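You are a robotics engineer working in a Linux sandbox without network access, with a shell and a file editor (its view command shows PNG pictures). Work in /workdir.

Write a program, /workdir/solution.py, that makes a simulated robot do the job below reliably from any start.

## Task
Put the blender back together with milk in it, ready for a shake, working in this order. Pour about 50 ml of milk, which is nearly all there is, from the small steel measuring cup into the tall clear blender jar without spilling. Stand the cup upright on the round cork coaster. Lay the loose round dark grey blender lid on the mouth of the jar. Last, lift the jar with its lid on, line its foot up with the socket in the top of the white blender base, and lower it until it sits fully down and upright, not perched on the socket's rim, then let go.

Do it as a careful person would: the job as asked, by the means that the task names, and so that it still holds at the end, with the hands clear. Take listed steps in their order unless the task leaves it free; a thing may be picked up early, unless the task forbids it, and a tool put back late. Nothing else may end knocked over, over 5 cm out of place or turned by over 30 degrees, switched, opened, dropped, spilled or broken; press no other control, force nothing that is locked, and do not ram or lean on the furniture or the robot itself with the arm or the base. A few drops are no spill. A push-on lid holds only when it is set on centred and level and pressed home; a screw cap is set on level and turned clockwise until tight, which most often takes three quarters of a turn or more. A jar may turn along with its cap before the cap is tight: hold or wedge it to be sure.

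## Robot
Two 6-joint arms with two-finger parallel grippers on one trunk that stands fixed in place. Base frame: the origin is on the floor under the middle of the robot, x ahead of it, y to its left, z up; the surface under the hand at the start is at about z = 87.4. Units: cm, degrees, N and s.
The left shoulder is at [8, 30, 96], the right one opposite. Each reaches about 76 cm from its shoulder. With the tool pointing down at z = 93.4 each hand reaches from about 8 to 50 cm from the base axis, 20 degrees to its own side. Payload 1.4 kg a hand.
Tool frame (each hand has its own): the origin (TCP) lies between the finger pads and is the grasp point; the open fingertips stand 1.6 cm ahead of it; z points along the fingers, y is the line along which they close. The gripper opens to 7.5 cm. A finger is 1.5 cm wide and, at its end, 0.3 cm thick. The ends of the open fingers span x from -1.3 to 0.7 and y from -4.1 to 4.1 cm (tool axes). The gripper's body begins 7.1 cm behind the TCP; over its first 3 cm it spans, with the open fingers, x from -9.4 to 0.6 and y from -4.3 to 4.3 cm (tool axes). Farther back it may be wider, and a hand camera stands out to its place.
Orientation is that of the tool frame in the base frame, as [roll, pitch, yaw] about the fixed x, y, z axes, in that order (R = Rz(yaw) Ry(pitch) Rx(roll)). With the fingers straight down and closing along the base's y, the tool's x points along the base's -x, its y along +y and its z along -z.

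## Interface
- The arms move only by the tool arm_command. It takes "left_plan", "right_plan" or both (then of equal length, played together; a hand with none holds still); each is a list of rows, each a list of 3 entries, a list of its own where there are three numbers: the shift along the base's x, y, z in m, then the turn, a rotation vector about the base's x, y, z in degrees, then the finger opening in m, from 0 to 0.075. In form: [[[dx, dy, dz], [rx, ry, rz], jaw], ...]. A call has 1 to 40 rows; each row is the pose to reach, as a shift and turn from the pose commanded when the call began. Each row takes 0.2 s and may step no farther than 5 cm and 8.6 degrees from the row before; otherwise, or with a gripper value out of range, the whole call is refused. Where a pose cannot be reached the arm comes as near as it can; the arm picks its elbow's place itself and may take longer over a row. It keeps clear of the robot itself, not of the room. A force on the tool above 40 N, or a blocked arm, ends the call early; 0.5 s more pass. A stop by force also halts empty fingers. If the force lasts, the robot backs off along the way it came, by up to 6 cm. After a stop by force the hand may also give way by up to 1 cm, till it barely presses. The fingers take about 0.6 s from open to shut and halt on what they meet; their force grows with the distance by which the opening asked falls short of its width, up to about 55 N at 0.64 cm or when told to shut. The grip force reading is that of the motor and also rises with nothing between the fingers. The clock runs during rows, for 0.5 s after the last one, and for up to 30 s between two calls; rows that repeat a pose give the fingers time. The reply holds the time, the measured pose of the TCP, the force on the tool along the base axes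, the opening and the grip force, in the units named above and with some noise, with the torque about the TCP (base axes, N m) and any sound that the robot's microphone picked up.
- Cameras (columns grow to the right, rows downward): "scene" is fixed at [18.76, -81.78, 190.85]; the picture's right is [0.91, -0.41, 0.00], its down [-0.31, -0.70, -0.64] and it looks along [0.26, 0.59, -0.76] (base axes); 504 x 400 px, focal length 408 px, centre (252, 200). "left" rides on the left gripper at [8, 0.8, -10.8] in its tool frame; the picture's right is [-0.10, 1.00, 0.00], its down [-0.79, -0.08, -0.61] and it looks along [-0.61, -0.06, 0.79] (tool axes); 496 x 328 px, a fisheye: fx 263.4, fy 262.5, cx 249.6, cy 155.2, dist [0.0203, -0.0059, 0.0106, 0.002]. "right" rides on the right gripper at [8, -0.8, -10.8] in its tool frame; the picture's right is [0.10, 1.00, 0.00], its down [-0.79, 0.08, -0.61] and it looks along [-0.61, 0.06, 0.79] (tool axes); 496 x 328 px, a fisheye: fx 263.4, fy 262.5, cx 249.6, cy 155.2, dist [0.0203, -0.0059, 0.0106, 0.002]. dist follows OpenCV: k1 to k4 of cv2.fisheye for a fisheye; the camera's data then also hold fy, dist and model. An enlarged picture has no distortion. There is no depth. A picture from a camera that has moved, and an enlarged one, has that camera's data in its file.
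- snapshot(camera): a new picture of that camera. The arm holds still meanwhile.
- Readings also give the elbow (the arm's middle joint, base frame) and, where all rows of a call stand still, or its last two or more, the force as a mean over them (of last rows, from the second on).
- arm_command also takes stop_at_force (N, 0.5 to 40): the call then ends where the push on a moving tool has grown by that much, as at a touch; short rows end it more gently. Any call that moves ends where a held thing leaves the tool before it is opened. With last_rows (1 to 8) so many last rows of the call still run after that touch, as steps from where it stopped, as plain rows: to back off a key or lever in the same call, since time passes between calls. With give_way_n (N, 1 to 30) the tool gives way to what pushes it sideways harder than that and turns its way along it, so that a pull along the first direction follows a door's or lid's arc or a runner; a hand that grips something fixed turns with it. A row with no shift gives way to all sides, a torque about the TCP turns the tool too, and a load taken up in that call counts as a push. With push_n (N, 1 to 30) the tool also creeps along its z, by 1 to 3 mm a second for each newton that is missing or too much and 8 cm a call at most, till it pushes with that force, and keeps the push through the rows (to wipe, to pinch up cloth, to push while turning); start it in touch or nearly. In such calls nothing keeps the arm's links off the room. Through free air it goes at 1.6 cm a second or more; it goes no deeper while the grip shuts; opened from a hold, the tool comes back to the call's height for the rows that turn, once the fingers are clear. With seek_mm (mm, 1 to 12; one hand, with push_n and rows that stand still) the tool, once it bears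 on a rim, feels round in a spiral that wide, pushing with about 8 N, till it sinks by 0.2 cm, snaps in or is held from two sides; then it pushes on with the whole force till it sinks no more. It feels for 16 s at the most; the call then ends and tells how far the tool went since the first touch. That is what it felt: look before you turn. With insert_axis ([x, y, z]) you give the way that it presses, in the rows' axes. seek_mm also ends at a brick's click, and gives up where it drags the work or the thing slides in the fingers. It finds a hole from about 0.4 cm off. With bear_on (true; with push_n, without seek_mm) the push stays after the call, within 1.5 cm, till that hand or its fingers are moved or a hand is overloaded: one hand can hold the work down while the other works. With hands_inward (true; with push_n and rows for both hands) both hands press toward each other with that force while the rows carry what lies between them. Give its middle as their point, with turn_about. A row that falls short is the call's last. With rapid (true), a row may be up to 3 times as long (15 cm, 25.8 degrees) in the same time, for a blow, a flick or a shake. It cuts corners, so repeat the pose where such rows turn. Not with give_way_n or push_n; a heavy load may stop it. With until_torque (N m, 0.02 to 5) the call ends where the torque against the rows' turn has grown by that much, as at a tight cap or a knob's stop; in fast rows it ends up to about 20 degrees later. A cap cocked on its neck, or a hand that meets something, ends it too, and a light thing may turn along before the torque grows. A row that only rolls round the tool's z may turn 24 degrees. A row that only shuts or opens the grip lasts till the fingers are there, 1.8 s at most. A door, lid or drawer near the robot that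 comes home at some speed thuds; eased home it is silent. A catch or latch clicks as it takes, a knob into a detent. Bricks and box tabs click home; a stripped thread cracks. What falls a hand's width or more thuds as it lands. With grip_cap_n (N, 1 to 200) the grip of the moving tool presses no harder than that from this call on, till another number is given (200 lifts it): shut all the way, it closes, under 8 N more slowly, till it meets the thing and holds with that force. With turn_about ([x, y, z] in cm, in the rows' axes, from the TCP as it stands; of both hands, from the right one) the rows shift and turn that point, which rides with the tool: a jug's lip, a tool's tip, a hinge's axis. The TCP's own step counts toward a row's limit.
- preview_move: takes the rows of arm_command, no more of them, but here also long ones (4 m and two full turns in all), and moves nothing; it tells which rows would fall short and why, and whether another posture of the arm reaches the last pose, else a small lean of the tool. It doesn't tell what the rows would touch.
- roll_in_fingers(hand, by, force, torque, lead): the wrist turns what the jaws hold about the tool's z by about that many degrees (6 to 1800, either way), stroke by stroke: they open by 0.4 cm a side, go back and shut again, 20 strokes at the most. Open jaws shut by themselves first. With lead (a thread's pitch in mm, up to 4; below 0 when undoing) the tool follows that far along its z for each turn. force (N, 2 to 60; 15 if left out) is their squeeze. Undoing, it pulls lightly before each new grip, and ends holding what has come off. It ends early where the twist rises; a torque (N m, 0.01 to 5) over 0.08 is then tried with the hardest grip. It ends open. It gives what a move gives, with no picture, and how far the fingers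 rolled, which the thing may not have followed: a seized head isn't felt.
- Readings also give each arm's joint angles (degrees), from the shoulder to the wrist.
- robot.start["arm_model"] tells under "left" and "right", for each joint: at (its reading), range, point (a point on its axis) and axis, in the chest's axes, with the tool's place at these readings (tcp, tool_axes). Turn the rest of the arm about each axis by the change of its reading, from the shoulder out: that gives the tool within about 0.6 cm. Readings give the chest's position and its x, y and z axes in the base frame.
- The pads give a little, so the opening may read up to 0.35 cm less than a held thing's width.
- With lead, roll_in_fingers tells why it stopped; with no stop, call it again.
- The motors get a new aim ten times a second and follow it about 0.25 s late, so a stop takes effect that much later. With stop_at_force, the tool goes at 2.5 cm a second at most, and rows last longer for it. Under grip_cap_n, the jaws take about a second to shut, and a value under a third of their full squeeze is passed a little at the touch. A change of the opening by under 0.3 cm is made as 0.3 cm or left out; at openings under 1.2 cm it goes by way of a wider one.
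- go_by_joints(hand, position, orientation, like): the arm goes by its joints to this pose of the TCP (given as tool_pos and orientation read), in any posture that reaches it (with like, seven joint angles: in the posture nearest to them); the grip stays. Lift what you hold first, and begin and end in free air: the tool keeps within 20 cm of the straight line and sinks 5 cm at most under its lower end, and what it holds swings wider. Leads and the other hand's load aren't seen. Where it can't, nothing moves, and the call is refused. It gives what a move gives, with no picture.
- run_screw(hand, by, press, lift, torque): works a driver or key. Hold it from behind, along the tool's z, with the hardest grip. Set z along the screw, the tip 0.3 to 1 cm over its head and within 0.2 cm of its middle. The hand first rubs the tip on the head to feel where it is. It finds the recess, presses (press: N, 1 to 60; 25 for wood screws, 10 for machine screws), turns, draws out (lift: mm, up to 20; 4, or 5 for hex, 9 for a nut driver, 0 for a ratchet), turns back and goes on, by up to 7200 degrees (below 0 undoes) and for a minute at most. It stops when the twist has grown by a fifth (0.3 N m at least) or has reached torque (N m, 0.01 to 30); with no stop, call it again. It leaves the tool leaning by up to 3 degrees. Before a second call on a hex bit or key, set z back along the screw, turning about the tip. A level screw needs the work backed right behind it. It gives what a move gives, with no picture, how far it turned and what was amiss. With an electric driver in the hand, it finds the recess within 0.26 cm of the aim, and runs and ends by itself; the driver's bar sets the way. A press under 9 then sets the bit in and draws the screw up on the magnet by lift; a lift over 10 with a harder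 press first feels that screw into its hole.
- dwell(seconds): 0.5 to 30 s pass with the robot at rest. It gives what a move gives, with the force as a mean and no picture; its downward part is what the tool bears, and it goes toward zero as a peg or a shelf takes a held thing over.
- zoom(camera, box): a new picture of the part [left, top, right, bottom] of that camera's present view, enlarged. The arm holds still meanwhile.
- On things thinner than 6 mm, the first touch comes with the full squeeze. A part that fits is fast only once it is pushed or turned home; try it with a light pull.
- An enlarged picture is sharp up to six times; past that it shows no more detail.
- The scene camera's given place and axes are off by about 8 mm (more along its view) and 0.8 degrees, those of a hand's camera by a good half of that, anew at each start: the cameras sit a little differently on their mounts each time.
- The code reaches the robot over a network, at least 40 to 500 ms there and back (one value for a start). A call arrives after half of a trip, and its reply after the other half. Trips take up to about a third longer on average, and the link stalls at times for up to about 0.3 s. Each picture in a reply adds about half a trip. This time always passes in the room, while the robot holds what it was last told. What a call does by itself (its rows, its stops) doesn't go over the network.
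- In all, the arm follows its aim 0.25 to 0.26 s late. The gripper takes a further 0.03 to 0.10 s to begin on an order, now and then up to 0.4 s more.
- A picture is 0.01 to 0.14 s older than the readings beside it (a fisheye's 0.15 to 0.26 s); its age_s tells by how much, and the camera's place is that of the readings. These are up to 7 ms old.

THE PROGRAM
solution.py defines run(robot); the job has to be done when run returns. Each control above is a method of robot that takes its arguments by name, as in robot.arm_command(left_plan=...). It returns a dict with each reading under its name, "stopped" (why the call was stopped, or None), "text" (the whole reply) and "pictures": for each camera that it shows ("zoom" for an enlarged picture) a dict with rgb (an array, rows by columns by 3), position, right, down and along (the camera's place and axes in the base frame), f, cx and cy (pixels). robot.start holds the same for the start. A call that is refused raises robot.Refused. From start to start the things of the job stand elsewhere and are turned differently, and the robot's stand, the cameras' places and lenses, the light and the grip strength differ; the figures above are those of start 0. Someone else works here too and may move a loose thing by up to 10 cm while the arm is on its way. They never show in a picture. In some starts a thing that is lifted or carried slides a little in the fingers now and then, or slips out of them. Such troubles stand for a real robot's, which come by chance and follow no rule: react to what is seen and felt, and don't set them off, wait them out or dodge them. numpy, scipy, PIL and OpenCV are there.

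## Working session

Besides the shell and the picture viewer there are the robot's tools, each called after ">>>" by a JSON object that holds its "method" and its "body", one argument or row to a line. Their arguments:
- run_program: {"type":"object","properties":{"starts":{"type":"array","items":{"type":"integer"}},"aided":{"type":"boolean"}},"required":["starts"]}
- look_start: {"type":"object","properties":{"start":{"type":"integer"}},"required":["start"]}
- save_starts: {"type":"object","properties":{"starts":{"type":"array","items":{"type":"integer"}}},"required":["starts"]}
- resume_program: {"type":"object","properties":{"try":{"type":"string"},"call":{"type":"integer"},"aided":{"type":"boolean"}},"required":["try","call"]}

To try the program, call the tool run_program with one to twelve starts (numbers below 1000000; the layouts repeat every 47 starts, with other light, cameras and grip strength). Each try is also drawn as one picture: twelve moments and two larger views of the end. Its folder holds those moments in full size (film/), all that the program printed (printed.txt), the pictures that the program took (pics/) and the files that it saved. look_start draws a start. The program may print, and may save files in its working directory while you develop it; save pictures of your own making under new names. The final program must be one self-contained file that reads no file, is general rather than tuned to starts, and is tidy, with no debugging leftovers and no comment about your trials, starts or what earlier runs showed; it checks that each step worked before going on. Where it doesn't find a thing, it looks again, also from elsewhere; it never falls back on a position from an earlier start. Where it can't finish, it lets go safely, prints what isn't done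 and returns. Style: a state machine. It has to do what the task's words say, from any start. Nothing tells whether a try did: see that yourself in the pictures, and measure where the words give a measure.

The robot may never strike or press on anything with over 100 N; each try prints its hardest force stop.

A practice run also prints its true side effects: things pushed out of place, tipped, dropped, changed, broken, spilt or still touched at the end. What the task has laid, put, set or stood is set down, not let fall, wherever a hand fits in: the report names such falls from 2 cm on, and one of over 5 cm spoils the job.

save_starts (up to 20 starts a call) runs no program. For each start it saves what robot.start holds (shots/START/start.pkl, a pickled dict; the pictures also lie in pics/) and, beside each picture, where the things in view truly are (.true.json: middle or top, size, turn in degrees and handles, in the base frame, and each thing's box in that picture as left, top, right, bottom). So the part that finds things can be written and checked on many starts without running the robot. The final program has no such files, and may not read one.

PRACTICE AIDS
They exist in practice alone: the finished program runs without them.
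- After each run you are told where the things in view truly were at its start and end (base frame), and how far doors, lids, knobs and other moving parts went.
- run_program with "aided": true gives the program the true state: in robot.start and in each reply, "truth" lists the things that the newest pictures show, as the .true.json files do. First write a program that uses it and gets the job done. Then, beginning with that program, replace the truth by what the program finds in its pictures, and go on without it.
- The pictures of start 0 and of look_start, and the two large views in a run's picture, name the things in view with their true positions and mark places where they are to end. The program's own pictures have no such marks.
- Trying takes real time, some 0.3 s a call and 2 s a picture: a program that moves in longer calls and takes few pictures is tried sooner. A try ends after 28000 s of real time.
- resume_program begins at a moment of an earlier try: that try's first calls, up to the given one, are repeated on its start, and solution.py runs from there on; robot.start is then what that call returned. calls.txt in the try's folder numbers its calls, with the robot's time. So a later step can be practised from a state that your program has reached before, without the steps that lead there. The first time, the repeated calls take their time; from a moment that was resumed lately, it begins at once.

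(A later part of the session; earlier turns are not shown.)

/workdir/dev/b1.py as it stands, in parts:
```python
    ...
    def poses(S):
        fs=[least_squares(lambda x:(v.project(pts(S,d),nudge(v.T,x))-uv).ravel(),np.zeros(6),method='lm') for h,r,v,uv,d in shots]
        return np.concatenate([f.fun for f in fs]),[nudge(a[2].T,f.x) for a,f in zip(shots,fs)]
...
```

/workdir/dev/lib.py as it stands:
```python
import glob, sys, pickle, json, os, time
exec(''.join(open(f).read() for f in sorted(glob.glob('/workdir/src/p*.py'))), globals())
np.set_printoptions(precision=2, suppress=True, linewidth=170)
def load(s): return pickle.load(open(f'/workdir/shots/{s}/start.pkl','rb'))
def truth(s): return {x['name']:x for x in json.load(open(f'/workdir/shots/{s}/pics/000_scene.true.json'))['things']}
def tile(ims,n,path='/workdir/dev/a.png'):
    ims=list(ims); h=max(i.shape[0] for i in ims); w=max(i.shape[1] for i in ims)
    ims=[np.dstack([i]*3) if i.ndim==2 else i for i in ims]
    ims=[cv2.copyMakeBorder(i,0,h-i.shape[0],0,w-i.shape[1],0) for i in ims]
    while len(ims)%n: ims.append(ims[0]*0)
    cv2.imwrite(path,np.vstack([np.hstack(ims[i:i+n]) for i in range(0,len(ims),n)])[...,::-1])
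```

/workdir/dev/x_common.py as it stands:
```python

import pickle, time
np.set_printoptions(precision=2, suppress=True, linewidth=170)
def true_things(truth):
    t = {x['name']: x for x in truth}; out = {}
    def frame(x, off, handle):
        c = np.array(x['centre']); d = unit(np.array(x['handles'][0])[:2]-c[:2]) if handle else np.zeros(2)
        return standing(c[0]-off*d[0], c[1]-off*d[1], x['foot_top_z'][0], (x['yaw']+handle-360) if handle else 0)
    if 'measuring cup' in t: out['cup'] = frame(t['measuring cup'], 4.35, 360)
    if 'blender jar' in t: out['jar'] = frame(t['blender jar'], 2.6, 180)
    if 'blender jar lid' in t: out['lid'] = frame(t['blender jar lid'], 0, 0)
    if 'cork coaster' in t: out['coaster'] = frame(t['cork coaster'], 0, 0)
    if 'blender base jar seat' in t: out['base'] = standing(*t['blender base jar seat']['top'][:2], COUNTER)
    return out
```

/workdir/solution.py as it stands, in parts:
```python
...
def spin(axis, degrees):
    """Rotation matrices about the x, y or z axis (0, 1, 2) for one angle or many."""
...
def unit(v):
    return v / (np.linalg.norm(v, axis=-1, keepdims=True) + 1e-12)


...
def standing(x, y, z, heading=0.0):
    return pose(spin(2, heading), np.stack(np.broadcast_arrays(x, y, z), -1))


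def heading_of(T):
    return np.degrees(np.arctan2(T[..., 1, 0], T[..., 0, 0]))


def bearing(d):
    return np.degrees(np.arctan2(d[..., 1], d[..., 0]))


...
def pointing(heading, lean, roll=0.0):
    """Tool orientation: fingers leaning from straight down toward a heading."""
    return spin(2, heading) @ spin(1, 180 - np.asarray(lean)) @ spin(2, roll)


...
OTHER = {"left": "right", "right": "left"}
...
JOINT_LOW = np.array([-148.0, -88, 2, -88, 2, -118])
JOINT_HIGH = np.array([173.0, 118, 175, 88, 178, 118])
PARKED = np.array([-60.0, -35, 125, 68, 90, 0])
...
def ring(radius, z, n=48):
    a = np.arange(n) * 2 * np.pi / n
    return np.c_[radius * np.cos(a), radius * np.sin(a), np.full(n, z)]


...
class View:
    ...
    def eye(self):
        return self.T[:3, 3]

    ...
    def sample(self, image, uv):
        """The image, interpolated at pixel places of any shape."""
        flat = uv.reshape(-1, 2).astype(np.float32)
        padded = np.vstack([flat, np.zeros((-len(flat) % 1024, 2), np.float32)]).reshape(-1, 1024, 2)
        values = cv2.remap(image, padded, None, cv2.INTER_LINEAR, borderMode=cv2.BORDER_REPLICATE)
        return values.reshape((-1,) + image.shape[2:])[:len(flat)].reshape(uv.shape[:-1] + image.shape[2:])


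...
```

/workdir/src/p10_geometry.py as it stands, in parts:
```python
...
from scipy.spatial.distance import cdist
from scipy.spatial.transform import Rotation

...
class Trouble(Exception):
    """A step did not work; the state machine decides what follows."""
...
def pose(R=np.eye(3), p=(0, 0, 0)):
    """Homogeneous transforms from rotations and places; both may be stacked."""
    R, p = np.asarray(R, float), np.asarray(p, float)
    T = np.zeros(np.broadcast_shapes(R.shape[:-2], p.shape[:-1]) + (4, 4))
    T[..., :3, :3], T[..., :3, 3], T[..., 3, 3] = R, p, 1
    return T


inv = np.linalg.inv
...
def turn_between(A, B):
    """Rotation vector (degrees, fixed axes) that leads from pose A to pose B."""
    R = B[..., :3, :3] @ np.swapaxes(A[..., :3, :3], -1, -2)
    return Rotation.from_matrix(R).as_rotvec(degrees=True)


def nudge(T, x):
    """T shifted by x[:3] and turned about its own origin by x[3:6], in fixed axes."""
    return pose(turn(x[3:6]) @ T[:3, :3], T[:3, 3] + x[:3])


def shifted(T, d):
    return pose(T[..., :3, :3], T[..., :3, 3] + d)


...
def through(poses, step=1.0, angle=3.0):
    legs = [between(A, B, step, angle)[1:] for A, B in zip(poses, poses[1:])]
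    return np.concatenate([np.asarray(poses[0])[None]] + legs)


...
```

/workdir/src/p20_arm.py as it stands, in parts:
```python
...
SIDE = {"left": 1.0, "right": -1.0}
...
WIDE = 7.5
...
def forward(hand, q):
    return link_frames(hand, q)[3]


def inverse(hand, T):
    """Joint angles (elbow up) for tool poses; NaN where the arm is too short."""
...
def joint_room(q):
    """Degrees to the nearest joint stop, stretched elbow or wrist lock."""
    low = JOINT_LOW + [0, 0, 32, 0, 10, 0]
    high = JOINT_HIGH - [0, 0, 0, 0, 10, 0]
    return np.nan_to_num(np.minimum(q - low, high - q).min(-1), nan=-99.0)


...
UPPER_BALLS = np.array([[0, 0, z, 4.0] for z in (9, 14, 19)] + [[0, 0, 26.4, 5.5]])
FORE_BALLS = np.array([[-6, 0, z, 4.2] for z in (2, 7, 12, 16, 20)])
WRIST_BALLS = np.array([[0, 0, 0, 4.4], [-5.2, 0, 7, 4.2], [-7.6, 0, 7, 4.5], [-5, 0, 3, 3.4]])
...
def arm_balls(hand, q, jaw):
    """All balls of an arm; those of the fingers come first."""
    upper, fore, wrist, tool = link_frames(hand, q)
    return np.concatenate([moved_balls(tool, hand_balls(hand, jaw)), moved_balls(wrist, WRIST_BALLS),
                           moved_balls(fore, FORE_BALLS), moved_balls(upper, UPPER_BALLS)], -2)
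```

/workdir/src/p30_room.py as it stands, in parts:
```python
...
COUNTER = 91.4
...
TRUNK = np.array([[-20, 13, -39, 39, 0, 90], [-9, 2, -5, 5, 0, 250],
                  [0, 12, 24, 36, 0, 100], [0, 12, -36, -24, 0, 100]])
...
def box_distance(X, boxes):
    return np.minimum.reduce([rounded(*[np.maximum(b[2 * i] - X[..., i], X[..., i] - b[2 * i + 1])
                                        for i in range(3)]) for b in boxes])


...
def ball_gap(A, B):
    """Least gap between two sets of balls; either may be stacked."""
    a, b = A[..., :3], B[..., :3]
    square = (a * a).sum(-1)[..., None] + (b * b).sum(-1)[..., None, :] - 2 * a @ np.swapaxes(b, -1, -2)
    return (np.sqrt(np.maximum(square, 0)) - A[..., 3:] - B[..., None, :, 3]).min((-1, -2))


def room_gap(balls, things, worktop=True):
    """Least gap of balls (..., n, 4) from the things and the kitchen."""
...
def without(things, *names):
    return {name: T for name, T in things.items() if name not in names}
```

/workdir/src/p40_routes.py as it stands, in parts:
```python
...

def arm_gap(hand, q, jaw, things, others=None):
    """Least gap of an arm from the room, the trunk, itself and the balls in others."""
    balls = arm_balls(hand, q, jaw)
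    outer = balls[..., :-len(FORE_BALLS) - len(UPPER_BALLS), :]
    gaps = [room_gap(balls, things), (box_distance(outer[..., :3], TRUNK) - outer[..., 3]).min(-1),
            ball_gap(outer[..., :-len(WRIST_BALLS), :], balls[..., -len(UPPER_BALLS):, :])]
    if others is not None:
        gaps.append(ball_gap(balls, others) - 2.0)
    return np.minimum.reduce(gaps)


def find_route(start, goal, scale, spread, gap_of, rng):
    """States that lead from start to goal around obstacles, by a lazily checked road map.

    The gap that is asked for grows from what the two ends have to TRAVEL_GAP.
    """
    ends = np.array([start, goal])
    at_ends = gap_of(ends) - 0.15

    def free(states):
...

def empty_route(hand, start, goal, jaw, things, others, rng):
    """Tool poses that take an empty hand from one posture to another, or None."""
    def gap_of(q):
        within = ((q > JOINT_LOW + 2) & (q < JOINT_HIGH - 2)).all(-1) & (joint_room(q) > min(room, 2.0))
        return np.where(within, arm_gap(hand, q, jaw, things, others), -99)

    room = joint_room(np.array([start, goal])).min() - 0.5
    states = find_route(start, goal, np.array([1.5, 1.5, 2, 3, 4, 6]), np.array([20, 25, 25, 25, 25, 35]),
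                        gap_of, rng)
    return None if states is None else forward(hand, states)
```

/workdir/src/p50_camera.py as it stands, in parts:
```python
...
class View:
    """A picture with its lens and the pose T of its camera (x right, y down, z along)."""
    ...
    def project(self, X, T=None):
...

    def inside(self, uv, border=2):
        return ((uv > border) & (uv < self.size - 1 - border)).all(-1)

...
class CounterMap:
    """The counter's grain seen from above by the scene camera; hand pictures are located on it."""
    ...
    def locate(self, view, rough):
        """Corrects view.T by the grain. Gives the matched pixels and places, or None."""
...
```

```bash
cd /workdir/src; python - <<'E'
s=open('p40_routes.py').read()
a=s.index('def arm_gap'); b=s.index('def find_route'); c=s.index('def empty_route')
open('p40_routes.py','w').write(s[:a]+s[b:c])
s=open('p10_geometry.py').read()
s=s.replace("from scipy.spatial.transform import Rotation","from scipy.spatial.transform import Rotation, Slerp")
open('p10_geometry.py','w').write(s)
s=open('p50_camera.py').read()
s=s.replace('''    def inside(self''','''    def ground(self, X, T):
        """Where points seen on the counter lie if the camera stands at T instead."""
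        d = (X - self.eye) @ self.T[:3, :3] @ T[:3, :3].T
        return T[:3, 3] + d * (COUNTER - T[2, 3]) / d[..., 2:]

    def inside(self''')
open('p50_camera.py','w').write(s)
E
cat > p45_body.py <<'E'
def paced(poses, step, angle):
    """Splits a path into the rows of several calls, each starting and ending gently."""
    lengths = np.maximum(np.linalg.norm(np.diff(poses[:, :3, 3], axis=0), axis=1) / step,
                         np.linalg.norm(turn_between(poses[:-1], poses[1:]), axis=1) / angle)
    s = np.r_[0, np.cumsum(lengths + 1e-6)]
    turning, calls = Slerp(s, Rotation.from_matrix(poses[:, :3, :3])), int(s[-1] / 24) + 1
    t = np.linspace(0, 1, int(1.5 * s[-1] / calls) + 2)[1:]
    for k in range(calls):
        at = np.minimum((k + t * t * (3 - 2 * t)) / calls, 1) * s[-1]
        yield pose(turning(at).as_matrix(), np.stack([np.interp(at, s, c) for c in poses[:, :3, 3].T], -1))


class Stopped(Trouble):
    """The robot ended a move early."""


class Arm:
    """An arm with its readings. Poses are true ones, joint angles are those that it reads.

    Its errors are the offsets of six joints, the shift of its stand and the slip of its camera mount.
    """

    ERROR_SPREAD = np.array([0.8, 0.6, 0.8, 2.5, 2.5, 3.0, 1.2, 0.3, 0.3, 0.4, 0.4, 0.5, 0.35, 0.35, 0.35])
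    FRICTION_LAG = np.array([0.18, 0.25, 0.32, 0.28, 0.25, 0.28])

    def __init__(self, robot, hand):
        self.robot, self.hand = robot, hand
        self.errors, self.lag, self.jaw = np.zeros(15), np.zeros(6), WIDE
        self.read(robot.start)
        self.mount = inv(forward(hand, self.q)) @ View(robot.start["pictures"][hand]).T

    def read(self, reply):
        R = Rotation.from_euler("xyz", reply[self.hand + "_orientation"], degrees=True).as_matrix()
        self.q = inverse(self.hand, pose(R, reply[self.hand + "_tool_pos"]))
        if np.isnan(self.q).any():
            self.q = np.delete(reply[self.hand + "_joint angles"], 2)
        self.width = reply[self.hand + "_gripper_width"]
        self.force = np.array(reply[self.hand + "_contact_force"])

    def tool(self, q=None, errors=None):
        q, e = self.q if q is None else q, self.errors if errors is None else errors
        return shifted(forward(self.hand, q + e[:6]), e[6:9])

    def camera(self, q=None, errors=None):
        return self.tool(q, errors) @ nudge(self.mount, (self.errors if errors is None else errors)[9:])

    def joints(self, T):
        return inverse(self.hand, shifted(T, -self.errors[6:9])) - self.errors[:6]

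    def room(self, q):
        return np.minimum(joint_room(q), joint_room(q + self.errors[:6]) + 2)

    def balls(self, q=None, jaw=None):
        q, jaw = self.q if q is None else q, self.width if jaw is None else jaw
        return arm_balls(self.hand, q + self.errors[:6], jaw) + np.r_[self.errors[6:9], 0]

    def gap(self, q, jaw, things, others=None):
        """Least gap of the arm from the room, the trunk, itself and the balls in others."""
        balls = self.balls(q, jaw)
        outer = balls[..., :-len(FORE_BALLS) - len(UPPER_BALLS), :]
        gaps = [room_gap(balls, things), (box_distance(outer[..., :3], TRUNK) - outer[..., 3]).min(-1),
                ball_gap(outer[..., :-len(WRIST_BALLS), :], balls[..., -len(UPPER_BALLS):, :])]
        if others is not None:
            gaps.append(ball_gap(balls, others) - 2.0)
        return np.minimum.reduce(gaps)

    def route(self, goal, things, others, rng):
        """Tool poses that take the empty hand to another posture, or None."""
        def gap_of(q):
            return np.where(joint_room(q) > room, self.gap(q, self.jaw, things, others), -99)

        room = min(joint_room(np.array([self.q, goal])).min() - 0.5, 2.0)
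        states = find_route(self.q, goal, np.array([1.5, 1.5, 2, 3, 4, 6]), np.array([20, 25, 25, 25, 25, 35]),
                            gap_of, rng)
        return None if states is None else self.tool(states)

    def command(self, rows, **options):
        plan = [[(d / 100).tolist(), w.tolist(), self.jaw / 100] for d, w in rows]
        reply = self.robot.arm_command(**{self.hand + "_plan": plan}, **options)
        self.read(reply)
        if reply["stopped"]:
            raise Stopped(reply["stopped"])

    def follow(self, poses, step=3.5, angle=7.0, **options):
        """Moves along the poses; each joint's aim leads by the lag that its friction causes."""
        for part in paced(through([self.tool()] + list(poses)), step, angle):
            wanted = self.joints(part)
            if np.isnan(wanted).any():
                raise Trouble("a pose on the way is out of reach")
            begin, aims = forward(self.hand, self.q + self.lag), []
            for before, q in zip(np.vstack([self.q, wanted]), wanted):
                self.lag = np.clip(self.lag + 4 * (q - before), -self.FRICTION_LAG, self.FRICTION_LAG)
                aims.append(forward(self.hand, q + self.lag))
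            aims = through([begin] + aims, 4.9, 8.5)[1:]
            self.command(zip(aims[:, :3, 3] - begin[:3, 3], turn_between(begin, aims)), **options)

    def miss(self, T):
        """How far the tool is from T, with a degree counted as 0.15 cm."""
        now = self.tool()
        return max(np.linalg.norm(now[:3, 3] - T[:3, 3]), 0.15 * np.linalg.norm(turn_between(now, T)))

    def settle(self, T, within=0.15):
        for _ in range(5):
            if self.miss(T) < within:
                return
            self.follow([T], 1.0, 2.5)

    def set_jaw(self, jaw, **options):
        self.jaw = jaw
        self.command([(np.zeros(3), np.zeros(3))] * 3, **options)


E
cat > p55_calibration.py <<'E'
def calibrate(scene, given, arms, sightings):
    """Finds the true pose of the scene camera and sets the errors of the arms.

    A sighting is (arm, joint angles, hand view, pixels, places on the counter as the scene view shows them).
    """
    starts = [view.T for _, _, view, _, _ in sightings]
    own = {arm: slice(6 + 15 * i, 21 + 15 * i) for i, arm in enumerate(arms)}
    shared = 6 + 15 * len(arms)
    spread = np.r_[[0.8] * 6, np.tile(Arm.ERROR_SPREAD, len(arms))]

    def misfit(i, x):
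        arm, q, view, uv, X = sightings[i]
        C, model = nudge(starts[i], x[shared + 6 * i:][:6]), arm.camera(q, x[own[arm]])
        off = (view.project(scene.ground(X, nudge(given, x[:6])), C) - uv).ravel() / 0.35
        return np.r_[off / (1 + off * off / 4) ** 0.25, (C[:3, 3] - model[:3, 3]) / 0.1, turn_between(model, C) / 0.25]

    x = np.r_[scene.eye - given[:3, 3], turn_between(given, scene.T), *(arm.errors for arm in arms),
              np.zeros(6 * len(sightings))]
    for _ in range(5):
        weight = np.r_[spread ** -2, np.zeros(len(x) - shared)]
        normal, slope = np.diag(weight), weight * x
        for i, (arm, *_) in enumerate(sightings):
            columns, r = np.r_[0:6, own[arm], shared + 6 * i + np.arange(6)], misfit(i, x)
            J = np.stack([misfit(i, x + 1e-4 * (np.arange(len(x)) == c)) - r for c in columns], 1) / 1e-4
            normal[np.ix_(columns, columns)] += J.T @ J
            slope[columns] += J.T @ r
        x -= np.linalg.solve(normal, slope)
    for arm in arms:
        arm.errors = x[own[arm]]
    misses = [np.abs(misfit(i, x)[-6:]).max() for i in range(len(sightings))]
    for i, (_, _, view, _, _) in enumerate(sightings):
        view.T = nudge(starts[i], x[shared + 6 * i:][:6])
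    return nudge(given, x[:6]), misses


E
cd ../dev; cat > t2.py <<'E'
from lib import *
exec(open('x_common.py').read())
class R: pass
for s in (4,9,12):
    log,moves=pickle.load(open(f'/workdir/runs/008_start{s}/log.pkl','rb')); st=log[0][1]; th=true_things(st['truth'])
    r=R(); r.start=st; arms={h:Arm(r,h) for h in SIDE}
    maps=[View(r['pictures']['zoom']) for t,r in log if t=='map']; S0=maps[0].T; cm=CounterMap(maps); shots=[]
    for t,r in log:
        if t!='hand': continue
        h=list(r['pictures'])[0]; arms[h].read(r); v=View(r['pictures'][h],arms[h].camera()); o=cm.locate(v,True)
        if o is None: print('fail',s,h); continue
        k=np.linspace(0,len(o[0])-1,min(len(o[0]),60)).astype(int); shots.append((arms[h],arms[h].q,v,o[0][k],o[1][k]))
    Ts=[x[2].T for x in shots]
    for sub in (slice(None),slice(0,None,2),slice(1,None,2)):
        for x,T in zip(shots,Ts): x[2].T=T
        for a in arms.values(): a.errors=np.zeros(15)
        t=time.time(); S,m=calibrate(maps[0],S0,list(arms.values()),shots[sub]); print(s,'%.1fs'%(time.time()-t),S[:3,3]-S0[:3,3],turn_between(S0,S),np.max(m))
        for a in arms.values(): print('   ',a.errors)
E
python t2.py
```

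```text
4 0.7s [ 0.67 -0.65 -1.81] [0.01 0.26 0.33] 3.117185737449165
    [-1.41  0.07 -0.21 -3.05 -1.85 -4.18 -0.52  0.1  -0.03  0.34 -0.47 -0.91 -0.43  0.36  0.14]
    [-0.27  0.11 -0.24  1.32 -2.57  0.19  1.97  0.21 -0.23 -0.43  0.19  0.23 -0.07 -0.18 -0.02]
4 0.4s [ 0.47 -0.73 -1.56] [0.05 0.32 0.06] 1.9955966590914391
    [-0.98 -0.04 -0.36 -2.78 -1.81 -3.99 -0.82  0.23 -0.08  0.38 -0.51 -0.96 -0.4   0.39  0.14]
    [-0.2   0.28 -0.56  1.37 -2.28  0.44  1.23 -0.02 -0.23 -0.35  0.12  0.27 -0.25 -0.07 -0.01]
4 0.4s [ 0.47 -0.67 -1.54] [0.01 0.24 0.11] 2.386970098769948
    [-1.42  0.43 -0.68 -2.95 -1.89 -4.42 -1.04  0.04 -0.    0.31 -0.4  -0.89 -0.42  0.35  0.13]
    [-0.67  0.07  0.43  0.73 -2.74  0.03  1.44  0.16 -0.   -0.39  0.22  0.15  0.1  -0.21 -0.03]
9 0.7s [ 0.78  1.12 -0.43] [0.25 0.46 0.86] 2.3262076128507747
    [-0.77  0.04  0.21  2.21 -1.04 -5.29  1.48 -0.08 -0.09  0.42  0.1  -0.43  0.07  0.38  0.06]
    [ 0.72  0.2  -0.98  1.17  1.74  0.24  0.99  0.21 -0.33  0.33  0.03  0.04 -0.06 -0.41 -0.  ]
9 0.4s [ 0.2   0.87 -0.45] [0.25 0.42 0.67] 2.32974190553775
    [-0.44  0.4   0.02  2.12 -0.86 -5.18  1.11 -0.12  0.08  0.37  0.12 -0.32  0.01  0.28  0.05]
    [ 0.13  0.19 -0.74  1.13  1.5  -0.15  0.53  0.13 -0.2   0.28  0.02  0.04 -0.12 -0.33 -0.01]
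9 0.4s [ 0.12  0.96 -0.27] [0.23 0.5  0.53] 1.731032350100913
    [-0.54  0.05  0.3   2.06 -1.15 -5.41  1.32 -0.1  -0.11  0.47  0.1  -0.5   0.07  0.41  0.06]
    [ 0.49  0.01 -0.71  1.02  1.83  0.41  0.47  0.12 -0.13  0.28  0.05  0.11  0.06 -0.46 -0.01]
12 0.7s [ 0.23 -0.23 -0.89] [ 0.19 -0.29  1.28] 3.4392098997453564
    [-0.48  0.07 -0.38 -3.1   1.87 -1.64 -0.06 -0.12  0.02 -0.06  0.05 -0.34 -0.22  0.23  0.01]
    [ 0.15  0.05 -0.47 -1.81 -1.34  1.81  1.41  0.3  -0.2   0.04 -0.57  0.55  0.2   0.05  0.12]
12 0.4s [ 0.23 -0.12 -0.77] [ 0.19 -0.3   1.01] 1.5947890865615544
    [-0.1   0.03 -0.23 -3.25  1.93 -1.54 -0.35 -0.01  0.13 -0.07  0.06 -0.29 -0.22  0.16  0.01]
    [ 0.19 -0.02 -0.34 -1.76 -1.14  2.15  0.87  0.1  -0.06 -0.01 -0.56  0.65  0.2  -0.07  0.12]
12 0.4s [ 0.19 -0.09 -0.66] [ 0.18 -0.27  0.99] 2.8517860065887355
    [-0.14  0.14 -0.57 -2.96  1.89 -1.64 -0.37 -0.17  0.04 -0.02  0.04 -0.35 -0.16  0.25  0.01]
    [-0.41  0.09 -0.44 -1.91 -1.56  1.54  0.77  0.25 -0.19  0.11 -0.6   0.41  0.13  0.1   0.12]
```

```bash
cd /workdir/src; cat > p70_senses.py <<'E'
# ---------------------------------------------------------------- the robot as a whole


class Body:
    """Both arms and the three cameras, with what is known of the things."""

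    STRIPS = [(50, -46), (50, -13), (50, 20)]
    SIGHT = unit(np.array([0, -0.25, 1.0]))

    def __init__(self, robot):
        self.robot, self.rng = robot, np.random.default_rng(0)
        self.arms = {hand: Arm(robot, hand) for hand in SIDE}
        self.scene = View(robot.start["pictures"]["scene"])
        self.given_scene = self.scene.T
        self.things, self.sightings, self.strips, self.map = {}, [], [], None

    def other(self, arm):
        return self.arms[OTHER[arm.hand]]

    def go(self, arm, q):
        path = arm.route(q, self.things, self.other(arm).balls(), self.rng)
        if path is None:
            raise Trouble(f"there is no free way for the {arm.hand} arm")
        arm.follow(path, 4.5, 8.0)

    def park(self, *arms):
        for arm in arms or self.arms.values():
            if np.abs(arm.q - PARKED).max() > 5:
                self.go(arm, PARKED)

    def _zoom(self, camera, wide, middle, radius):
        uv = wide.project(middle + radius * unit(self.rng.normal(size=(200, 3))))
        span = np.clip(np.ptp(uv, axis=0), wide.size / 6, wide.size)
        low = np.clip((uv.min(0) + uv.max(0) - span) / 2, 0, wide.size - span)
        reply = self.robot.zoom(camera=camera, box=[int(c) for c in np.r_[low, low + span]])
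        view = View(reply["pictures"]["zoom"], wide.T)
        view.hiding = np.vstack([arm.balls() for arm in self.arms.values()])
        return view

    def scene_zoom(self, middle, radius):
        return self._zoom("scene", self.scene, middle, radius)

    def hand_view(self, arm, rough=False):
        """A picture of a hand's camera, placed by the counter's grain where enough of it shows."""
        view = View(self.robot.snapshot(camera=arm.hand)["pictures"][arm.hand], arm.camera())
        view.match = self.map.locate(view, rough) or (None if rough else self.map.locate(view, True))
        return view

    def map_counter(self):
        self.strips = [self.scene_zoom(np.array([x, y, COUNTER + 2]), 22) for x, y in self.STRIPS]
        self.map = CounterMap(self.strips)

    def calibration_postures(self, arm, count):
        """Postures that show the counter to the hand's camera and differ as much as may be."""
        q = self.rng.uniform(JOINT_LOW, JOINT_HIGH, (60000, 6))
        q[:, 0] = self.rng.uniform(-25, 55, len(q))
        q = q[joint_room(q) > 10]
        C = arm.camera(q)
        sight, high = C[:, :3, :3] @ self.SIGHT, C[:, 2, 3] - COUNTER
        x, y, _ = (C[:, :3, 3] - sight * (high / sight[:, 2])[:, None] - self.things["base"][:3, 3]).T
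        q = q[(sight[:, 2] < -0.55) & (high > 15) & (x > -34) & (x < -18) & (y > -25) & (y < 45)]
        q = q[arm.gap(q, WIDE, self.things) > 5.5]
        chosen = [q[0]]
        while len(chosen) < count:
            chosen.append(q[cdist(q / q.std(0), chosen / q.std(0)).min(1).argmax()])
        return chosen

    def calibrate(self):
        for arm in self.arms.values():
            todo, seen = self.calibration_postures(arm, 8), 0
            while todo:
                try:
                    self.go(arm, todo.pop(cdist([arm.q], todo).argmin()))
                except Stopped:
                    raise
                except Trouble:
                    continue
                view = self.hand_view(arm, rough=True)
                if view.match:
                    some = self.rng.permutation(len(view.match[0]))[:60]
                    self.sightings.append((arm, arm.q, view, view.match[0][some], view.match[1][some]))
                    seen += 1
            self.park(arm)
        T, misses = calibrate(self.scene, self.given_scene, list(self.arms.values()), self.sightings)
        for name, old in self.things.items():
            self.things[name] = standing(*self.scene.ground(old[:3, 3], T), heading_of(old))
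        for view in [self.scene] + self.strips:
            view.T = T
        self.map = CounterMap(self.strips)
        return misses


E
cd ../dev; cat > x_aid.py <<'E'

def circle(v,c,r,sign,chan):
    c=np.array(c,float)
    for it,w in enumerate((3.0,1.0,0.4,0.3)):
        n=ring(1,0,90); s=np.linspace(-w,w,61); X=c+n[:,None]*(r+s)[None,:,None]
        p=v.sample(chan,v.project(X)); g=sign*np.gradient(cv2.GaussianBlur(p,(0,0),1.2),axis=1); k=g.argmax(1)
        far=n[:,:2]@unit(c[:2]-v.eye[:2])>-0.1
        f=least_squares(lambda x:(n[:,:2]@x-s[k])[far],[0,0],loss='cauchy',f_scale=0.05 if it>1 else 0.3); c[:2]+=f.x
    return c
class Spy:
    """Wraps the robot, keeps the latest truth and a log."""
    def __init__(s, robot): s.r=robot; s.start=robot.start; s.Refused=robot.Refused; s.truth={x['name']:x for x in robot.start.get('truth',[])}; s.last=robot.start; s.n=0
    def __getattr__(s, k):
        def f(**kw):
            r=getattr(s.r,k)(**kw); s.n+=1
            if 'time_s' in r: s.last=r
            for x in r.get('truth',[]): s.truth[x['name']]=x
            return r
        return f
def save_state(b, name='state.pkl'):
    pickle.dump(dict(err={h:(a.errors,a.mount) for h,a in b.arms.items()},scene=b.scene.T,given=b.given_scene,scene_pic=b.robot.start['pictures']['scene'],strips=[v.__dict__ for v in b.strips],things=b.things,anchor=b.anchor,n=b.robot.n),open(name,'wb'))
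def load_state(robot, path):
    d=pickle.load(open(path,'rb')); spy=Spy(robot); spy.start=dict(robot.start); 
    spy.start['pictures']={k:d['scene_pic'] for k in ('scene','left','right')}
    b=Body(spy); b.scene.T=d['scene']; b.given_scene=d['given']; b.things=d['things']; b.anchor=d['anchor']
    for h,a in b.arms.items(): a.errors,a.mount=d['err'][h]
    b.strips=[View.__new__(View) for _ in d['strips']]
    for v,x in zip(b.strips,d['strips']): v.__dict__.update(x)
    b.map=CounterMap(b.strips); return b
def aided_body(robot):
    b=Body(Spy(robot)); th=true_things(robot.start['truth']); b.things=dict(th); b.park(); b.map_counter(); print('misses',np.array(b.calibrate()))
    for a in b.arms.values(): print(a.hand,a.errors)
    th=true_things(list(b.robot.truth.values()))
    A,B=th['lid'][:3,3],th['coaster'][:3,3]; v=b.scene_zoom(A,12); p=circle(v,A+[0,0,1.8],7.47,1,v.grey)
    v=b.scene_zoom(B,10); rgb=v.rgb.astype(np.float32); q=circle(v,B+[0,0,.5],4.8,-1,rgb[...,0]-rgb[...,2])
    R=spin(2,bearing(q-p)-bearing(B-A)); b.anchor=pose(R,np.r_[((p+q)/2-R@(A+B)/2)[:2],0])
    print('anchor',b.anchor[:3,3],heading_of(b.anchor),'scale',np.linalg.norm((q-p)[:2])/np.linalg.norm((B-A)[:2]),'calls',b.robot.n)
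    b.things={k:b.anchor@T for k,T in th.items()}; save_state(b); return b
def refresh(b,*names):
    b.robot.snapshot(camera='scene'); th=true_things(list(b.robot.truth.values()))
    for k in names: b.things[k]=b.anchor@th[k]
def tell(b,name,tag=''):
    b.robot.snapshot(camera='scene'); x=b.robot.truth[name]; print(tag,name,{k:x[k] for k in x if k not in('name','box','size')})
E
cat > e4.py <<'E'
def run(robot):
    b=aided_body(robot); a=b.arms['right']
    q=a.joints(pose(pointing(0,70),[45,-35,120])); b.go(a,q); T=a.tool()
    for ff in (1,0):
        if not ff: a.FRICTION_LAG=np.zeros(6); a.lag=np.zeros(6)
        for d in ([0,0,-3],[0,0,1],[.5,0,0],[0,.5,0],[-.3,-.3,0],[0,0,-.3],[5,5,0],[0,-.2,0]):
            T=shifted(T,d); out=[]
            for i in range(4):
                a.follow([T],1.0,2.5); out.append(a.miss(T))
            print(ff,d,np.array(out),a.force)
E
cat > mk.sh <<'E'
#!/bin/bash
cd /workdir; cat src/p*.py dev/x_common.py dev/x_aid.py "${@/#/dev/}" > solution.py; python -m pyflakes solution.py 2>/dev/null | head; python -m py_compile solution.py
E
chmod +x mk.sh; ./mk.sh e4.py
```

```text
(no output)
```

>>> {"method": "run_program", "body": {
  "starts": [14],
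  "aided": true
}}

```text
start 14: the program ran to its end; ended at 172 s after 106 calls; force stops 0; side effects: none; picture: runs/009_start14/film.png
truly, at the start (base frame, cm): measuring cup middle [43.6, -30.4, 94.0], turned -170.0 degrees; blender jar middle [46.6, -16.4, 102.4], turned 6.0 degrees; cork coaster middle [41.8, 16.7, 91.6], turned -102.0 degrees; blender jar lid middle [50.0, -50.0, 93.5], turned -180.0 degrees; blender base jar seat top [76.5, -26.5, 104.9], turned -80.0 degrees; knotted salt sachet middle [47.5, 38.5, 95.5], turned 180.0 degrees; crumpled freezer bag middle [57.0, 54.0, 93.1], turned 180.0 degrees; small cutting board middle [56.0, 58.5, 91.6], turned -180.0 degrees; coffee carafe middle [46.1, -86.3, 104.2], turned 138.0 degrees; coffee maker brew button middle [41.0, -80.0, 118.6], slid to -0.0 (shut 0.0, open 0.3); corner cupboard door middle [25.3, -69.9, 48.7], turned to 0.0 degrees (shut 0.0, open 100.0); pot cupboard right door middle [39.9, 27.1, 48.7], turned to 0.0 degrees (shut 0.0, open 100.0)
truly, at the end (base frame, cm): measuring cup middle [43.6, -30.4, 94.0], turned -170.0 degrees; blender jar middle [46.6, -16.4, 102.4], turned 6.0 degrees; cork coaster middle [41.8, 16.7, 91.6], turned -102.0 degrees; blender jar lid middle [50.0, -50.0, 93.5], turned -180.0 degrees; blender base jar seat top [76.5, -26.5, 104.9], turned -80.0 degrees; blender base dial middle [66.7, -28.2, 98.4], turned to 0.0 degrees (shut 0.0, open 140.0); blender base middle [76.5, -26.5, 99.6], turned -80.0 degrees; broccoli floret middle [74.1, -5.6, 103.7], turned 105.0 degrees; kettle switch middle [69.4, -41.0, 95.2], turned to 0.0 degrees (shut 0.0, open 14.0); broccoli floret middle [71.1, -2.9, 102.2], turned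 12.0 degrees; kettle lid middle [78.8, -46.8, 112.9], turned to -0.0 degrees (shut 0.0, open 82.0); broccoli floret middle [77.4, -5.4, 100.5], turned -75.0 degrees; broccoli floret middle [73.0, -2.8, 98.1], turned -123.0 degrees; broccoli floret middle [71.2, 1.6, 103.2], turned -129.0 degrees; broccoli floret middle [70.0, 0.7, 98.8], turned 165.0 degrees; knotted salt sachet middle [47.5, 38.5, 95.5], turned 180.0 degrees
truly, parts that move: coffee maker brew button slides from 0 (shut) to 3 (open) mm: -0 at the start, -0 to -0 on the way, -0 at the end; corner cupboard door turns from 0 (shut) to 100 (open) degrees: 0 at the start, 0 to 0 on the way, 0 at the end; pot cupboard right door turns from 0 (shut) to 100 (open) degrees: 0 at the start, 0 to 0 on the way, 0 at the end; blender base dial turns from 0 (shut) to 140 (open) degrees: 0 at the start, 0 to 0 on the way, 0 at the end; kettle switch turns from 0 (shut) to 14 (open) degrees: 0 at the start, 0 to 0 on the way, 0 at the end; breakfast top drawer slides from 0 (shut) to 400 (open) mm: 0 at the start, 0 to 0 on the way, 0 at the end; kettle lid turns from 0 (shut) to 82 (open) degrees: -0 at the start, -0 to -0 on the way, -0 at the end
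misses [1.29 1.01 0.95 1.18 1.79 2.06 2.3  2.13 0.91 0.68 1.08 1.3  1.6  0.66 1.15 1.81]
left [-0.17  0.53 -0.49  3.61 -0.29 -1.21  0.74 -0.11 -0.45 -0.36  0.42  0.05  0.1   0.17 -0.06]
right [ 0.45 -0.04  0.06  1.42  1.18 -1.57  0.15  0.16 -0.13 -0.    0.07  0.11 -0.14 -0.37 -0.03]
anchor [-0.37 -0.05  0.  ] -0.039031009008837714 scale 0.9983445073525996 calls 41
1 [0, 0, -3] [0.18 0.19 0.13 0.12] [ 2.6 -0.6  3.1]
1 [0, 0, 1] [0.06 0.1  0.14 0.24] [ 2.9 -1.6  3.5]
1 [0.5, 0, 0] [0.2  0.04 0.14 0.11] [-1.3  1.3 -1.7]
1 [0, 0.5, 0] [0.09 0.08 0.06 0.11] [-1.   1.4 -1.2]
1 [-0.3, -0.3, 0] [0.15 0.09 0.05 0.06] [-0.8  1.4 -3.7]
1 [0, 0, -0.3] [0.21 0.09 0.13 0.25] [-1.  -0.1 -2.3]
1 [5, 5, 0] [0.43 0.12 0.17 0.15] [ 4.5 -0.3  5.5]
1 [0, -0.2, 0] [0.2  0.2  0.05 0.13] [ 2.7 -1.1  0.6]
0 [0, 0, -3] [0.14 0.06 0.05 0.07] [ 2.2 -0.2  2.9]
0 [0, 0, 1] [0.26 0.47 0.36 0.07] [-2.6  1.2 -3.1]
0 [0.5, 0, 0] [0.59 0.14 0.12 0.25] [-2.5 -0.1 -2.5]
0 [0, 0.5, 0] [0.24 0.07 0.08 0.15] [-1.6  0.7 -3.2]
0 [-0.3, -0.3, 0] [0.27 0.12 0.15 0.14] [2.5 0.9 2.6]
0 [0, 0, -0.3] [0.19 0.04 0.09 0.23] [-0.3 -0.7 -0.1]
0 [5, 5, 0] [0.42 0.1  0.07 0.08] [-1.6 -1.  -1.6]
0 [0, -0.2, 0] [0.1  0.19 0.12 0.12] [-1.3  0.2 -0.8]
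```

```bash
cd /workdir/dev; sed -n 33,43p ../runs/009_start14/calls.txt; cat > e5.py <<'E'
def run(robot):
    b=load_state(robot,'/workdir/runs/009_start14/state.pkl'); a=b.arms['right']
    J=b.things['jar']
    for head,lean,z in ((180,70,14),(180,88,14),(230,70,14),(180,55,12),(255,75,14)):
        J=b.things['jar']
        G=pose(pointing(head,lean),[np.interp(z,[9,17.8],[10.7,11.5]),0,z]); T=J@G; P=T@pose(p=(0,0,-6))
        print('--',head,lean,z,a.joints(T),a.joints(P),a.gap(a.joints(T),5,without(b.things,'jar')),a.gap(a.joints(T),5,b.things))
        if a.room(a.joints(P))<2: continue
        a.set_jaw(5.0); b.go(a,a.joints(P)); a.settle(P); a.follow([T],1.5); a.settle(T); tell(b,'blender jar','before'); f0=a.force
        a.set_jaw(0); print('width',a.width,b.robot.last['right_grip_force'],a.force); tell(b,'blender jar','gripped')
        a.follow([shifted(T,[0,0,4])],1.0); print('rise',a.tool()[:3,3]-T[:3,3],turn_between(T,a.tool()),a.force,a.width); tell(b,'blender jar','lifted')
        a.settle(shifted(T,[0,0,4])); b.robot.dwell(seconds=3);  print('rise',a.tool()[:3,3]-T[:3,3],turn_between(T,a.tool()),a.force); tell(b,'blender jar','later')
        b.scene_zoom(J[:3,3]+[0,0,15],20); b.robot.snapshot(camera='right')
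        a.follow([T],0.8); a.settle(T); a.set_jaw(5.0); a.follow([P],1.5); refresh(b,'jar'); tell(b,'blender jar','after')
E
./mk.sh e5.py
```

```text
33 80.5 s arm_command
34 80.7 s snapshot
35 84.3 s arm_command
36 84.6 s snapshot
37 88.7 s arm_command
38 89.0 s snapshot
39 95.1 s arm_command
40 96.1 s zoom
41 96.6 s zoom
42 100.6 s arm_command
43 102.4 s arm_command
```

>>> {"method": "resume_program", "body": {
  "try": "009_start14",
  "call": 39,
  "aided": true
}}

```text
start 14: the program crashed; ended at 156 s after 44 calls; force stops 0; side effects: blender jar is still touched; picture: runs/010_start14/film.png
truly, at the start (base frame, cm): measuring cup middle [43.6, -30.4, 94.0], turned -170.0 degrees; blender jar middle [46.6, -16.4, 102.4], turned 6.0 degrees; cork coaster middle [41.8, 16.7, 91.6], turned -102.0 degrees; blender jar lid middle [50.0, -50.0, 93.5], turned -180.0 degrees; blender base jar seat top [76.5, -26.5, 104.9], turned -80.0 degrees; knotted salt sachet middle [47.5, 38.5, 95.5], turned 180.0 degrees; crumpled freezer bag middle [57.0, 54.0, 93.1], turned 180.0 degrees; small cutting board middle [56.0, 58.5, 91.6], turned -180.0 degrees; coffee carafe middle [46.1, -86.3, 104.2], turned 138.0 degrees; coffee maker brew button middle [41.0, -80.0, 118.6], slid to -0.0 (shut 0.0, open 0.3); corner cupboard door middle [25.3, -69.9, 48.7], turned to 0.0 degrees (shut 0.0, open 100.0); pot cupboard right door middle [39.9, 27.1, 48.7], turned to 0.0 degrees (shut 0.0, open 100.0)
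truly, at the end (base frame, cm): measuring cup middle [43.6, -30.4, 94.0], turned -170.0 degrees; blender jar middle [46.0, -16.1, 103.6], turned 10.0 degrees; cork coaster middle [41.8, 16.7, 91.6], turned -102.0 degrees; blender jar lid middle [50.0, -50.0, 93.5], turned -180.0 degrees; blender base jar seat top [76.5, -26.5, 104.9], turned -80.0 degrees; blender base dial middle [66.7, -28.2, 98.4], turned to 0.0 degrees (shut 0.0, open 140.0); knotted salt sachet middle [47.5, 38.5, 95.5], turned 180.0 degrees; broccoli floret middle [71.1, -2.9, 102.2], turned 12.0 degrees; broccoli floret middle [70.0, 0.7, 98.8], turned 165.0 degrees; broccoli floret middle [71.2, 1.6, 103.2], turned -129.0 degrees; broccoli floret middle [74.1, -5.6, 103.7], turned 105.0 degrees; broccoli floret middle [68.3, 5.1, 101.3], turned -31.0 degrees; broccoli floret middle [68.2, 8.7, 105.2], turned -104.0 degrees; broccoli floret middle [71.4, 3.5, 96.0], turned -87.0 degrees; blender base middle [76.5, -26.5, 99.6], turned -80.0 degrees; kettle switch middle [69.4, -41.0, 95.2], turned to 0.0 degrees (shut 0.0, open 14.0)
truly, parts that move: coffee maker brew button slides from 0 (shut) to 3 (open) mm: -0 at the start, -0 to -0 on the way, -0 at the end; corner cupboard door turns from 0 (shut) to 100 (open) degrees: 0 at the start, 0 to 0 on the way, 0 at the end; pot cupboard right door turns from 0 (shut) to 100 (open) degrees: 0 at the start, 0 to 0 on the way, 0 at the end; blender base dial turns from 0 (shut) to 140 (open) degrees: 0 at the start, 0 to 0 on the way, 0 at the end; kettle switch turns from 0 (shut) to 14 (open) degrees: 0 at the start, 0 to 0 on the way, 0 at the end; breakfast top drawer slides from 0 (shut) to 400 (open) mm: 0 at the start, 0 to 0 on the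 way, 0 at the end
r {'centre': [46.6, -16.4, 102.4], 'yaw': 6.0, 'tilt': 0, 'foot_top_z': [91.4, 113.4], 'handles': [[38.3, -17.2, 105.4]]}
width 1.75 56.6 [-1.1 -1.5  0.8]
gripped blender jar {'centre': [46.6, -16.4, 102.4], 'yaw': 7.0, 'tilt': 0, 'foot_top_z': [91.4, 113.4], 'handles': [[38.3, -17.5, 105.4]]}
rise [-0.65 -0.36  1.52] [-2.32  4.26  0.16] [-2.7 -1.8 -6.4] 1.75
lifted blender jar {'centre': [45.6, -16.7, 103.0], 'yaw': 7.0, 'tilt': 5, 'foot_top_z': [91.0, 115.0], 'handles': [[37.5, -17.7, 106.7]]}
rise [0.02 0.09 4.06] [0.45 0.03 0.19] [ 1.1  2.2 -3.9]
later blender jar {'centre': [45.3, -16.3, 104.0], 'yaw': 7.0, 'tilt': 16, 'foot_top_z': [90.7, 117.3], 'handles': [[38.1, -17.2, 109.2]]}
after blender jar {'centre': [46.7, -16.2, 102.4], 'yaw': 9.0, 'tilt': 0, 'foot_top_z': [91.4, 113.4], 'handles': [[38.4, -17.5, 105.4]]}
-- 180 88 14 [ 31.53 -35.99 154.79 -28.07 111.83   2.42] [ 41.98 -55.23 158.98 -12.8  122.27   2.89] 6.776738835923441 1.4307035553858392
before blender jar {'centre': [46.7, -16.2, 102.4], 'yaw': 9.0, 'tilt': 0, 'foot_top_z': [91.4, 113.4], 'handles': [[38.4, -17.5, 105.4]]}
width 1.78 57.2 [-0.2  1.   1.4]
gripped blender jar {'centre': [46.7, -16.2, 102.4], 'yaw': 10.0, 'tilt': 0, 'foot_top_z': [91.4, 113.4], 'handles': [[38.5, -17.7, 105.4]]}
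rise [-0.37 -0.08  1.16] [-2.7   4.31  0.11] [ 3.3  0.8 -5.9] 1.78
lifted blender jar {'centre': [46.1, -16.4, 103.0], 'yaw': 10.0, 'tilt': 5, 'foot_top_z': [91.0, 115.0], 'handles': [[38.1, -17.7, 106.6]]}
Traceback (most recent call last):
  File "solution.py", line 831, in run
    a.settle(shifted(T,[0,0,4])); b.robot.dwell(seconds=3);  print('rise',a.tool()[:3,3]-T[:3,3],turn_between(T,a.tool()),a.force); tell(b,'blender jar','later')
    ~~~~~~~~^^^^^^^^^^^^^^^^^^^^
  File "solution.py", line 480, in settle
    self.follow([T], 1.0, 2.5)
    ~~~~~~~~~~~^^^^^^^^^^^^^^^
  File "solution.py", line 469, in follow
    self.command(zip(aims[:, :3, 3] - begin[:3, 3], turn_between(begin, aims)), **options)
    ~~~~~~~~~~~~^^^^^^^^^^^^^^^^^^^^^^^^^^^^^^^^^^^^^^^^^^^^^^^^^^^^^^^^^^^^^^^^^^^^^^^^^^
  File "solution.py", line 456, in command
    raise Stopped(reply["stopped"])
<run_path>.Stopped: stopped in row 2 (right hand): the arm was blocked; the commanded pose is now the measured one
```

```bash
cd /workdir/dev; cat ../runs/010_start14/printed.txt | head -5; cat ../runs/010_start14/calls.txt | tail -46 | head -30 | tr '\n' ';'; ls ../runs/010_start14/pics | tail -22 | tr '\n' ' '; cat > show.py <<'E'
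import sys,glob,cv2,numpy as np
# show.py scale ncols files...
sc=float(sys.argv[1]); n=int(sys.argv[2]); ims=[]
for f in sys.argv[3:]:
    i=cv2.resize(cv2.imread(f),None,fx=sc,fy=sc,interpolation=cv2.INTER_AREA if sc<1 else cv2.INTER_CUBIC); cv2.putText(i,f.split('/')[-1][:-4],(3,12),0,0.4,(0,255,255)); ims.append(i)
h=max(i.shape[0] for i in ims); w=max(i.shape[1] for i in ims)
ims=[cv2.copyMakeBorder(i,0,h-i.shape[0],0,w-i.shape[1],0) for i in ims]
while len(ims)%n: ims.append(ims[0]*0)
cv2.imwrite('/workdir/dev/a.png',np.vstack([np.hstack(ims[i:i+n]) for i in range(0,len(ims),n)]))
E
python show.py 1 2 $(ls ../runs/010_start14/pics/*zoom.png | tail -1) $(ls ../runs/010_start14/pics/*right.png | tail -1)
```

```text
-- 180 70 14 [ 31.61 -30.45 135.57   5.5  113.24  11.08] [ 40.64 -42.07 134.75  19.87 121.55  15.1 ] 10.758935601869501 1.4302565376642493
before blender jar {'centre': [46.6, -16.4, 102.4], 'yaw': 6.0, 'tilt': 0, 'foot_top_z': [91.4, 113.4], 'handles': [[38.3, -17.2, 105.4]]}
width 1.75 56.6 [-1.1 -1.5  0.8]
gripped blender jar {'centre': [46.6, -16.4, 102.4], 'yaw': 7.0, 'tilt': 0, 'foot_top_z': [91.4, 113.4], 'handles': [[38.3, -17.5, 105.4]]}
rise [-0.65 -0.36  1.52] [-2.32  4.26  0.16] [-2.7 -1.8 -6.4] 1.75
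38 89.0 s snapshot;39 95.1 s arm_command;40 97.1 s arm_command;41 101.3 s arm_command;42 102.3 s arm_command;43 104.5 s arm_command;44 105.6 s arm_command;45 106.6 s arm_command;46 106.9 s snapshot;47 108.9 s arm_command;48 109.2 s snapshot;49 111.3 s arm_command;50 111.6 s snapshot;51 113.4 s arm_command;52 114.8 s arm_command;53 115.8 s arm_command;54 116.9 s arm_command;55 120.7 s dwell;56 121.0 s snapshot;57 121.5 s zoom;58 121.9 s snapshot;59 124.5 s arm_command;60 126.2 s arm_command;61 127.9 s arm_command;62 129.5 s arm_command;63 130.5 s arm_command;64 131.5 s arm_command;65 133.2 s arm_command;66 135.4 s arm_command;67 135.8 s snapshot;060_scene.json 060_scene.png 062_scene.json 062_scene.png 064_scene.json 064_scene.png 071_scene.json 071_scene.png 072_zoom.json 072_zoom.png 073_right.json 073_right.png 084_scene.json 084_scene.png 085_scene.json 085_scene.png 094_scene.json 094_scene.png 096_scene.json 096_scene.png 098_scene.json 098_scene.png 
```

View /workdir/dev/a.png

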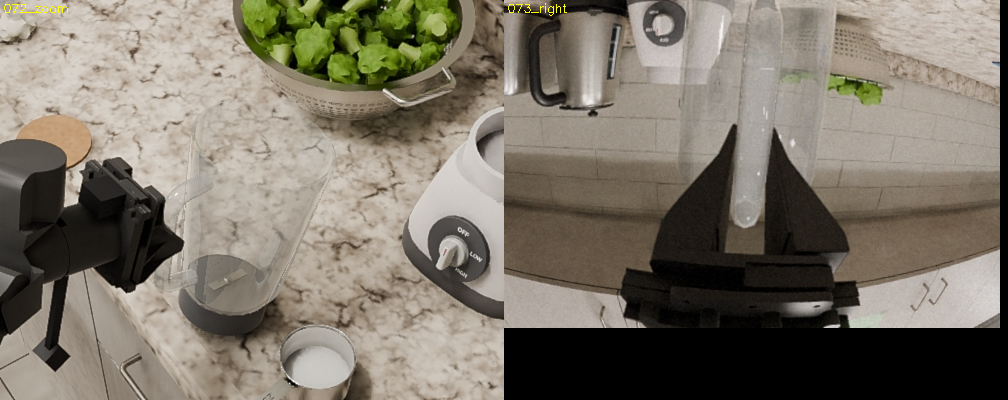

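```bash
cd /workdir/dev; cat > t3.py <<'E'
from lib import *
hs=np.arange(90,271,5.)
for sy in (-16.5,-31.5):
  print('socket',sy)
  for z in (10,14,19):
    for lean in (45,60,75,90,105):
        row=''
        for beta in (-90,-75,-60,-45,-30,0,30,45,60,75,90):
            G=pose(pointing(180+beta,lean),[11,0,z])@pose(p=(0,0,1.5))
            r=np.minimum.reduce([joint_room(inverse('right',standing(76.5,sy,COUNTER+h,hs)@G)) for h in (13.5,18,21)])
            row+=' %4.0f@%3.0f'%(r.max(),hs[r.argmax()]) if r.max()>-13 else '    -    '
        print(z,'%3d'%lean,row)
E
python t3.py
```

```text
socket -16.5
10  45     -        -        -        -        -        -        -        -        -        -        -    
10  60     -        -        -        -        -        -        -        -        -        -        -    
10  75     -        -        -        -        -        -        -        -        -        -        -    
10  90     -        -        6@225   16@215   21@210   25@190   21@175   16@165    7@155    -        -    
10 105     9@245   23@235   31@225   37@215   41@210   44@190   41@175   37@165   31@155   23@145    9@135
14  45     -        -        -        -        -        -        -        -        -        -        -    
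14  60     -        -        -        -        -        -        -        -        -        -        -    
14  75     -        -        -        -        -        -        -        -        -        -        -    
14  90     -        -        -        -       -1@210    6@190   -1@175    -        -        -        -    
14 105     -        7@235   18@225   26@215   30@210   34@190   30@175   26@165   18@155    7@145    -    
19  45     -        -        -        -        -        -        -        -        -        -        -    
19  60     -        -        -        -        -        -        -        -        -        -        -    
19  75     -        -        -        -        -        -        -        -        -        -        -    
19  90     -        -        -        -        -        -        -        -        -        -        -    
19 105     -        -        -        1@215    9@210   14@190    9@175    1@165    -        -        -    
socket -31.5
10  45     -        -        -        -        -        -        -        -        -        -        -    
10  60     -        -        -        -        -        -        -        -        -        -        -    
10  75     -        -        -        -        -        -        -        -        -        -        -    
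10  90     -        2@225   15@215   22@205   27@195   31@180   27@160   22@155   15@145    2@135    -    
10 105    18@235   29@225   37@215   42@205   44@205   43@180   44@155   42@155   37@145   29@135   18@125
14  45     -        -        -        -        -        -        -        -        -        -        -    
14  60     -        -        -        -        -        -        -        -        -        -        -    
14  75     -        -        -        -        -        -        -        -        -        -        -    
14  90     -        -        -        1@205    9@195   14@180    9@160    1@155    -        -        -    
14 105    -2@230   15@225   25@215   31@205   35@195   38@180   35@160   31@155   25@145   15@135   -2@125
19  45     -        -        -        -        -        -        -        -        -        -        -    
19  60     -        -        -        -        -        -        -        -        -        -        -    
19  75     -        -        -        -        -        -        -        -        -        -        -    
19  90     -        -        -        -        -        -        -        -        -        -        -    
19 105     -        -       -1@215   10@205   16@195   20@180   16@160   10@155   -0@145    -        -    
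```

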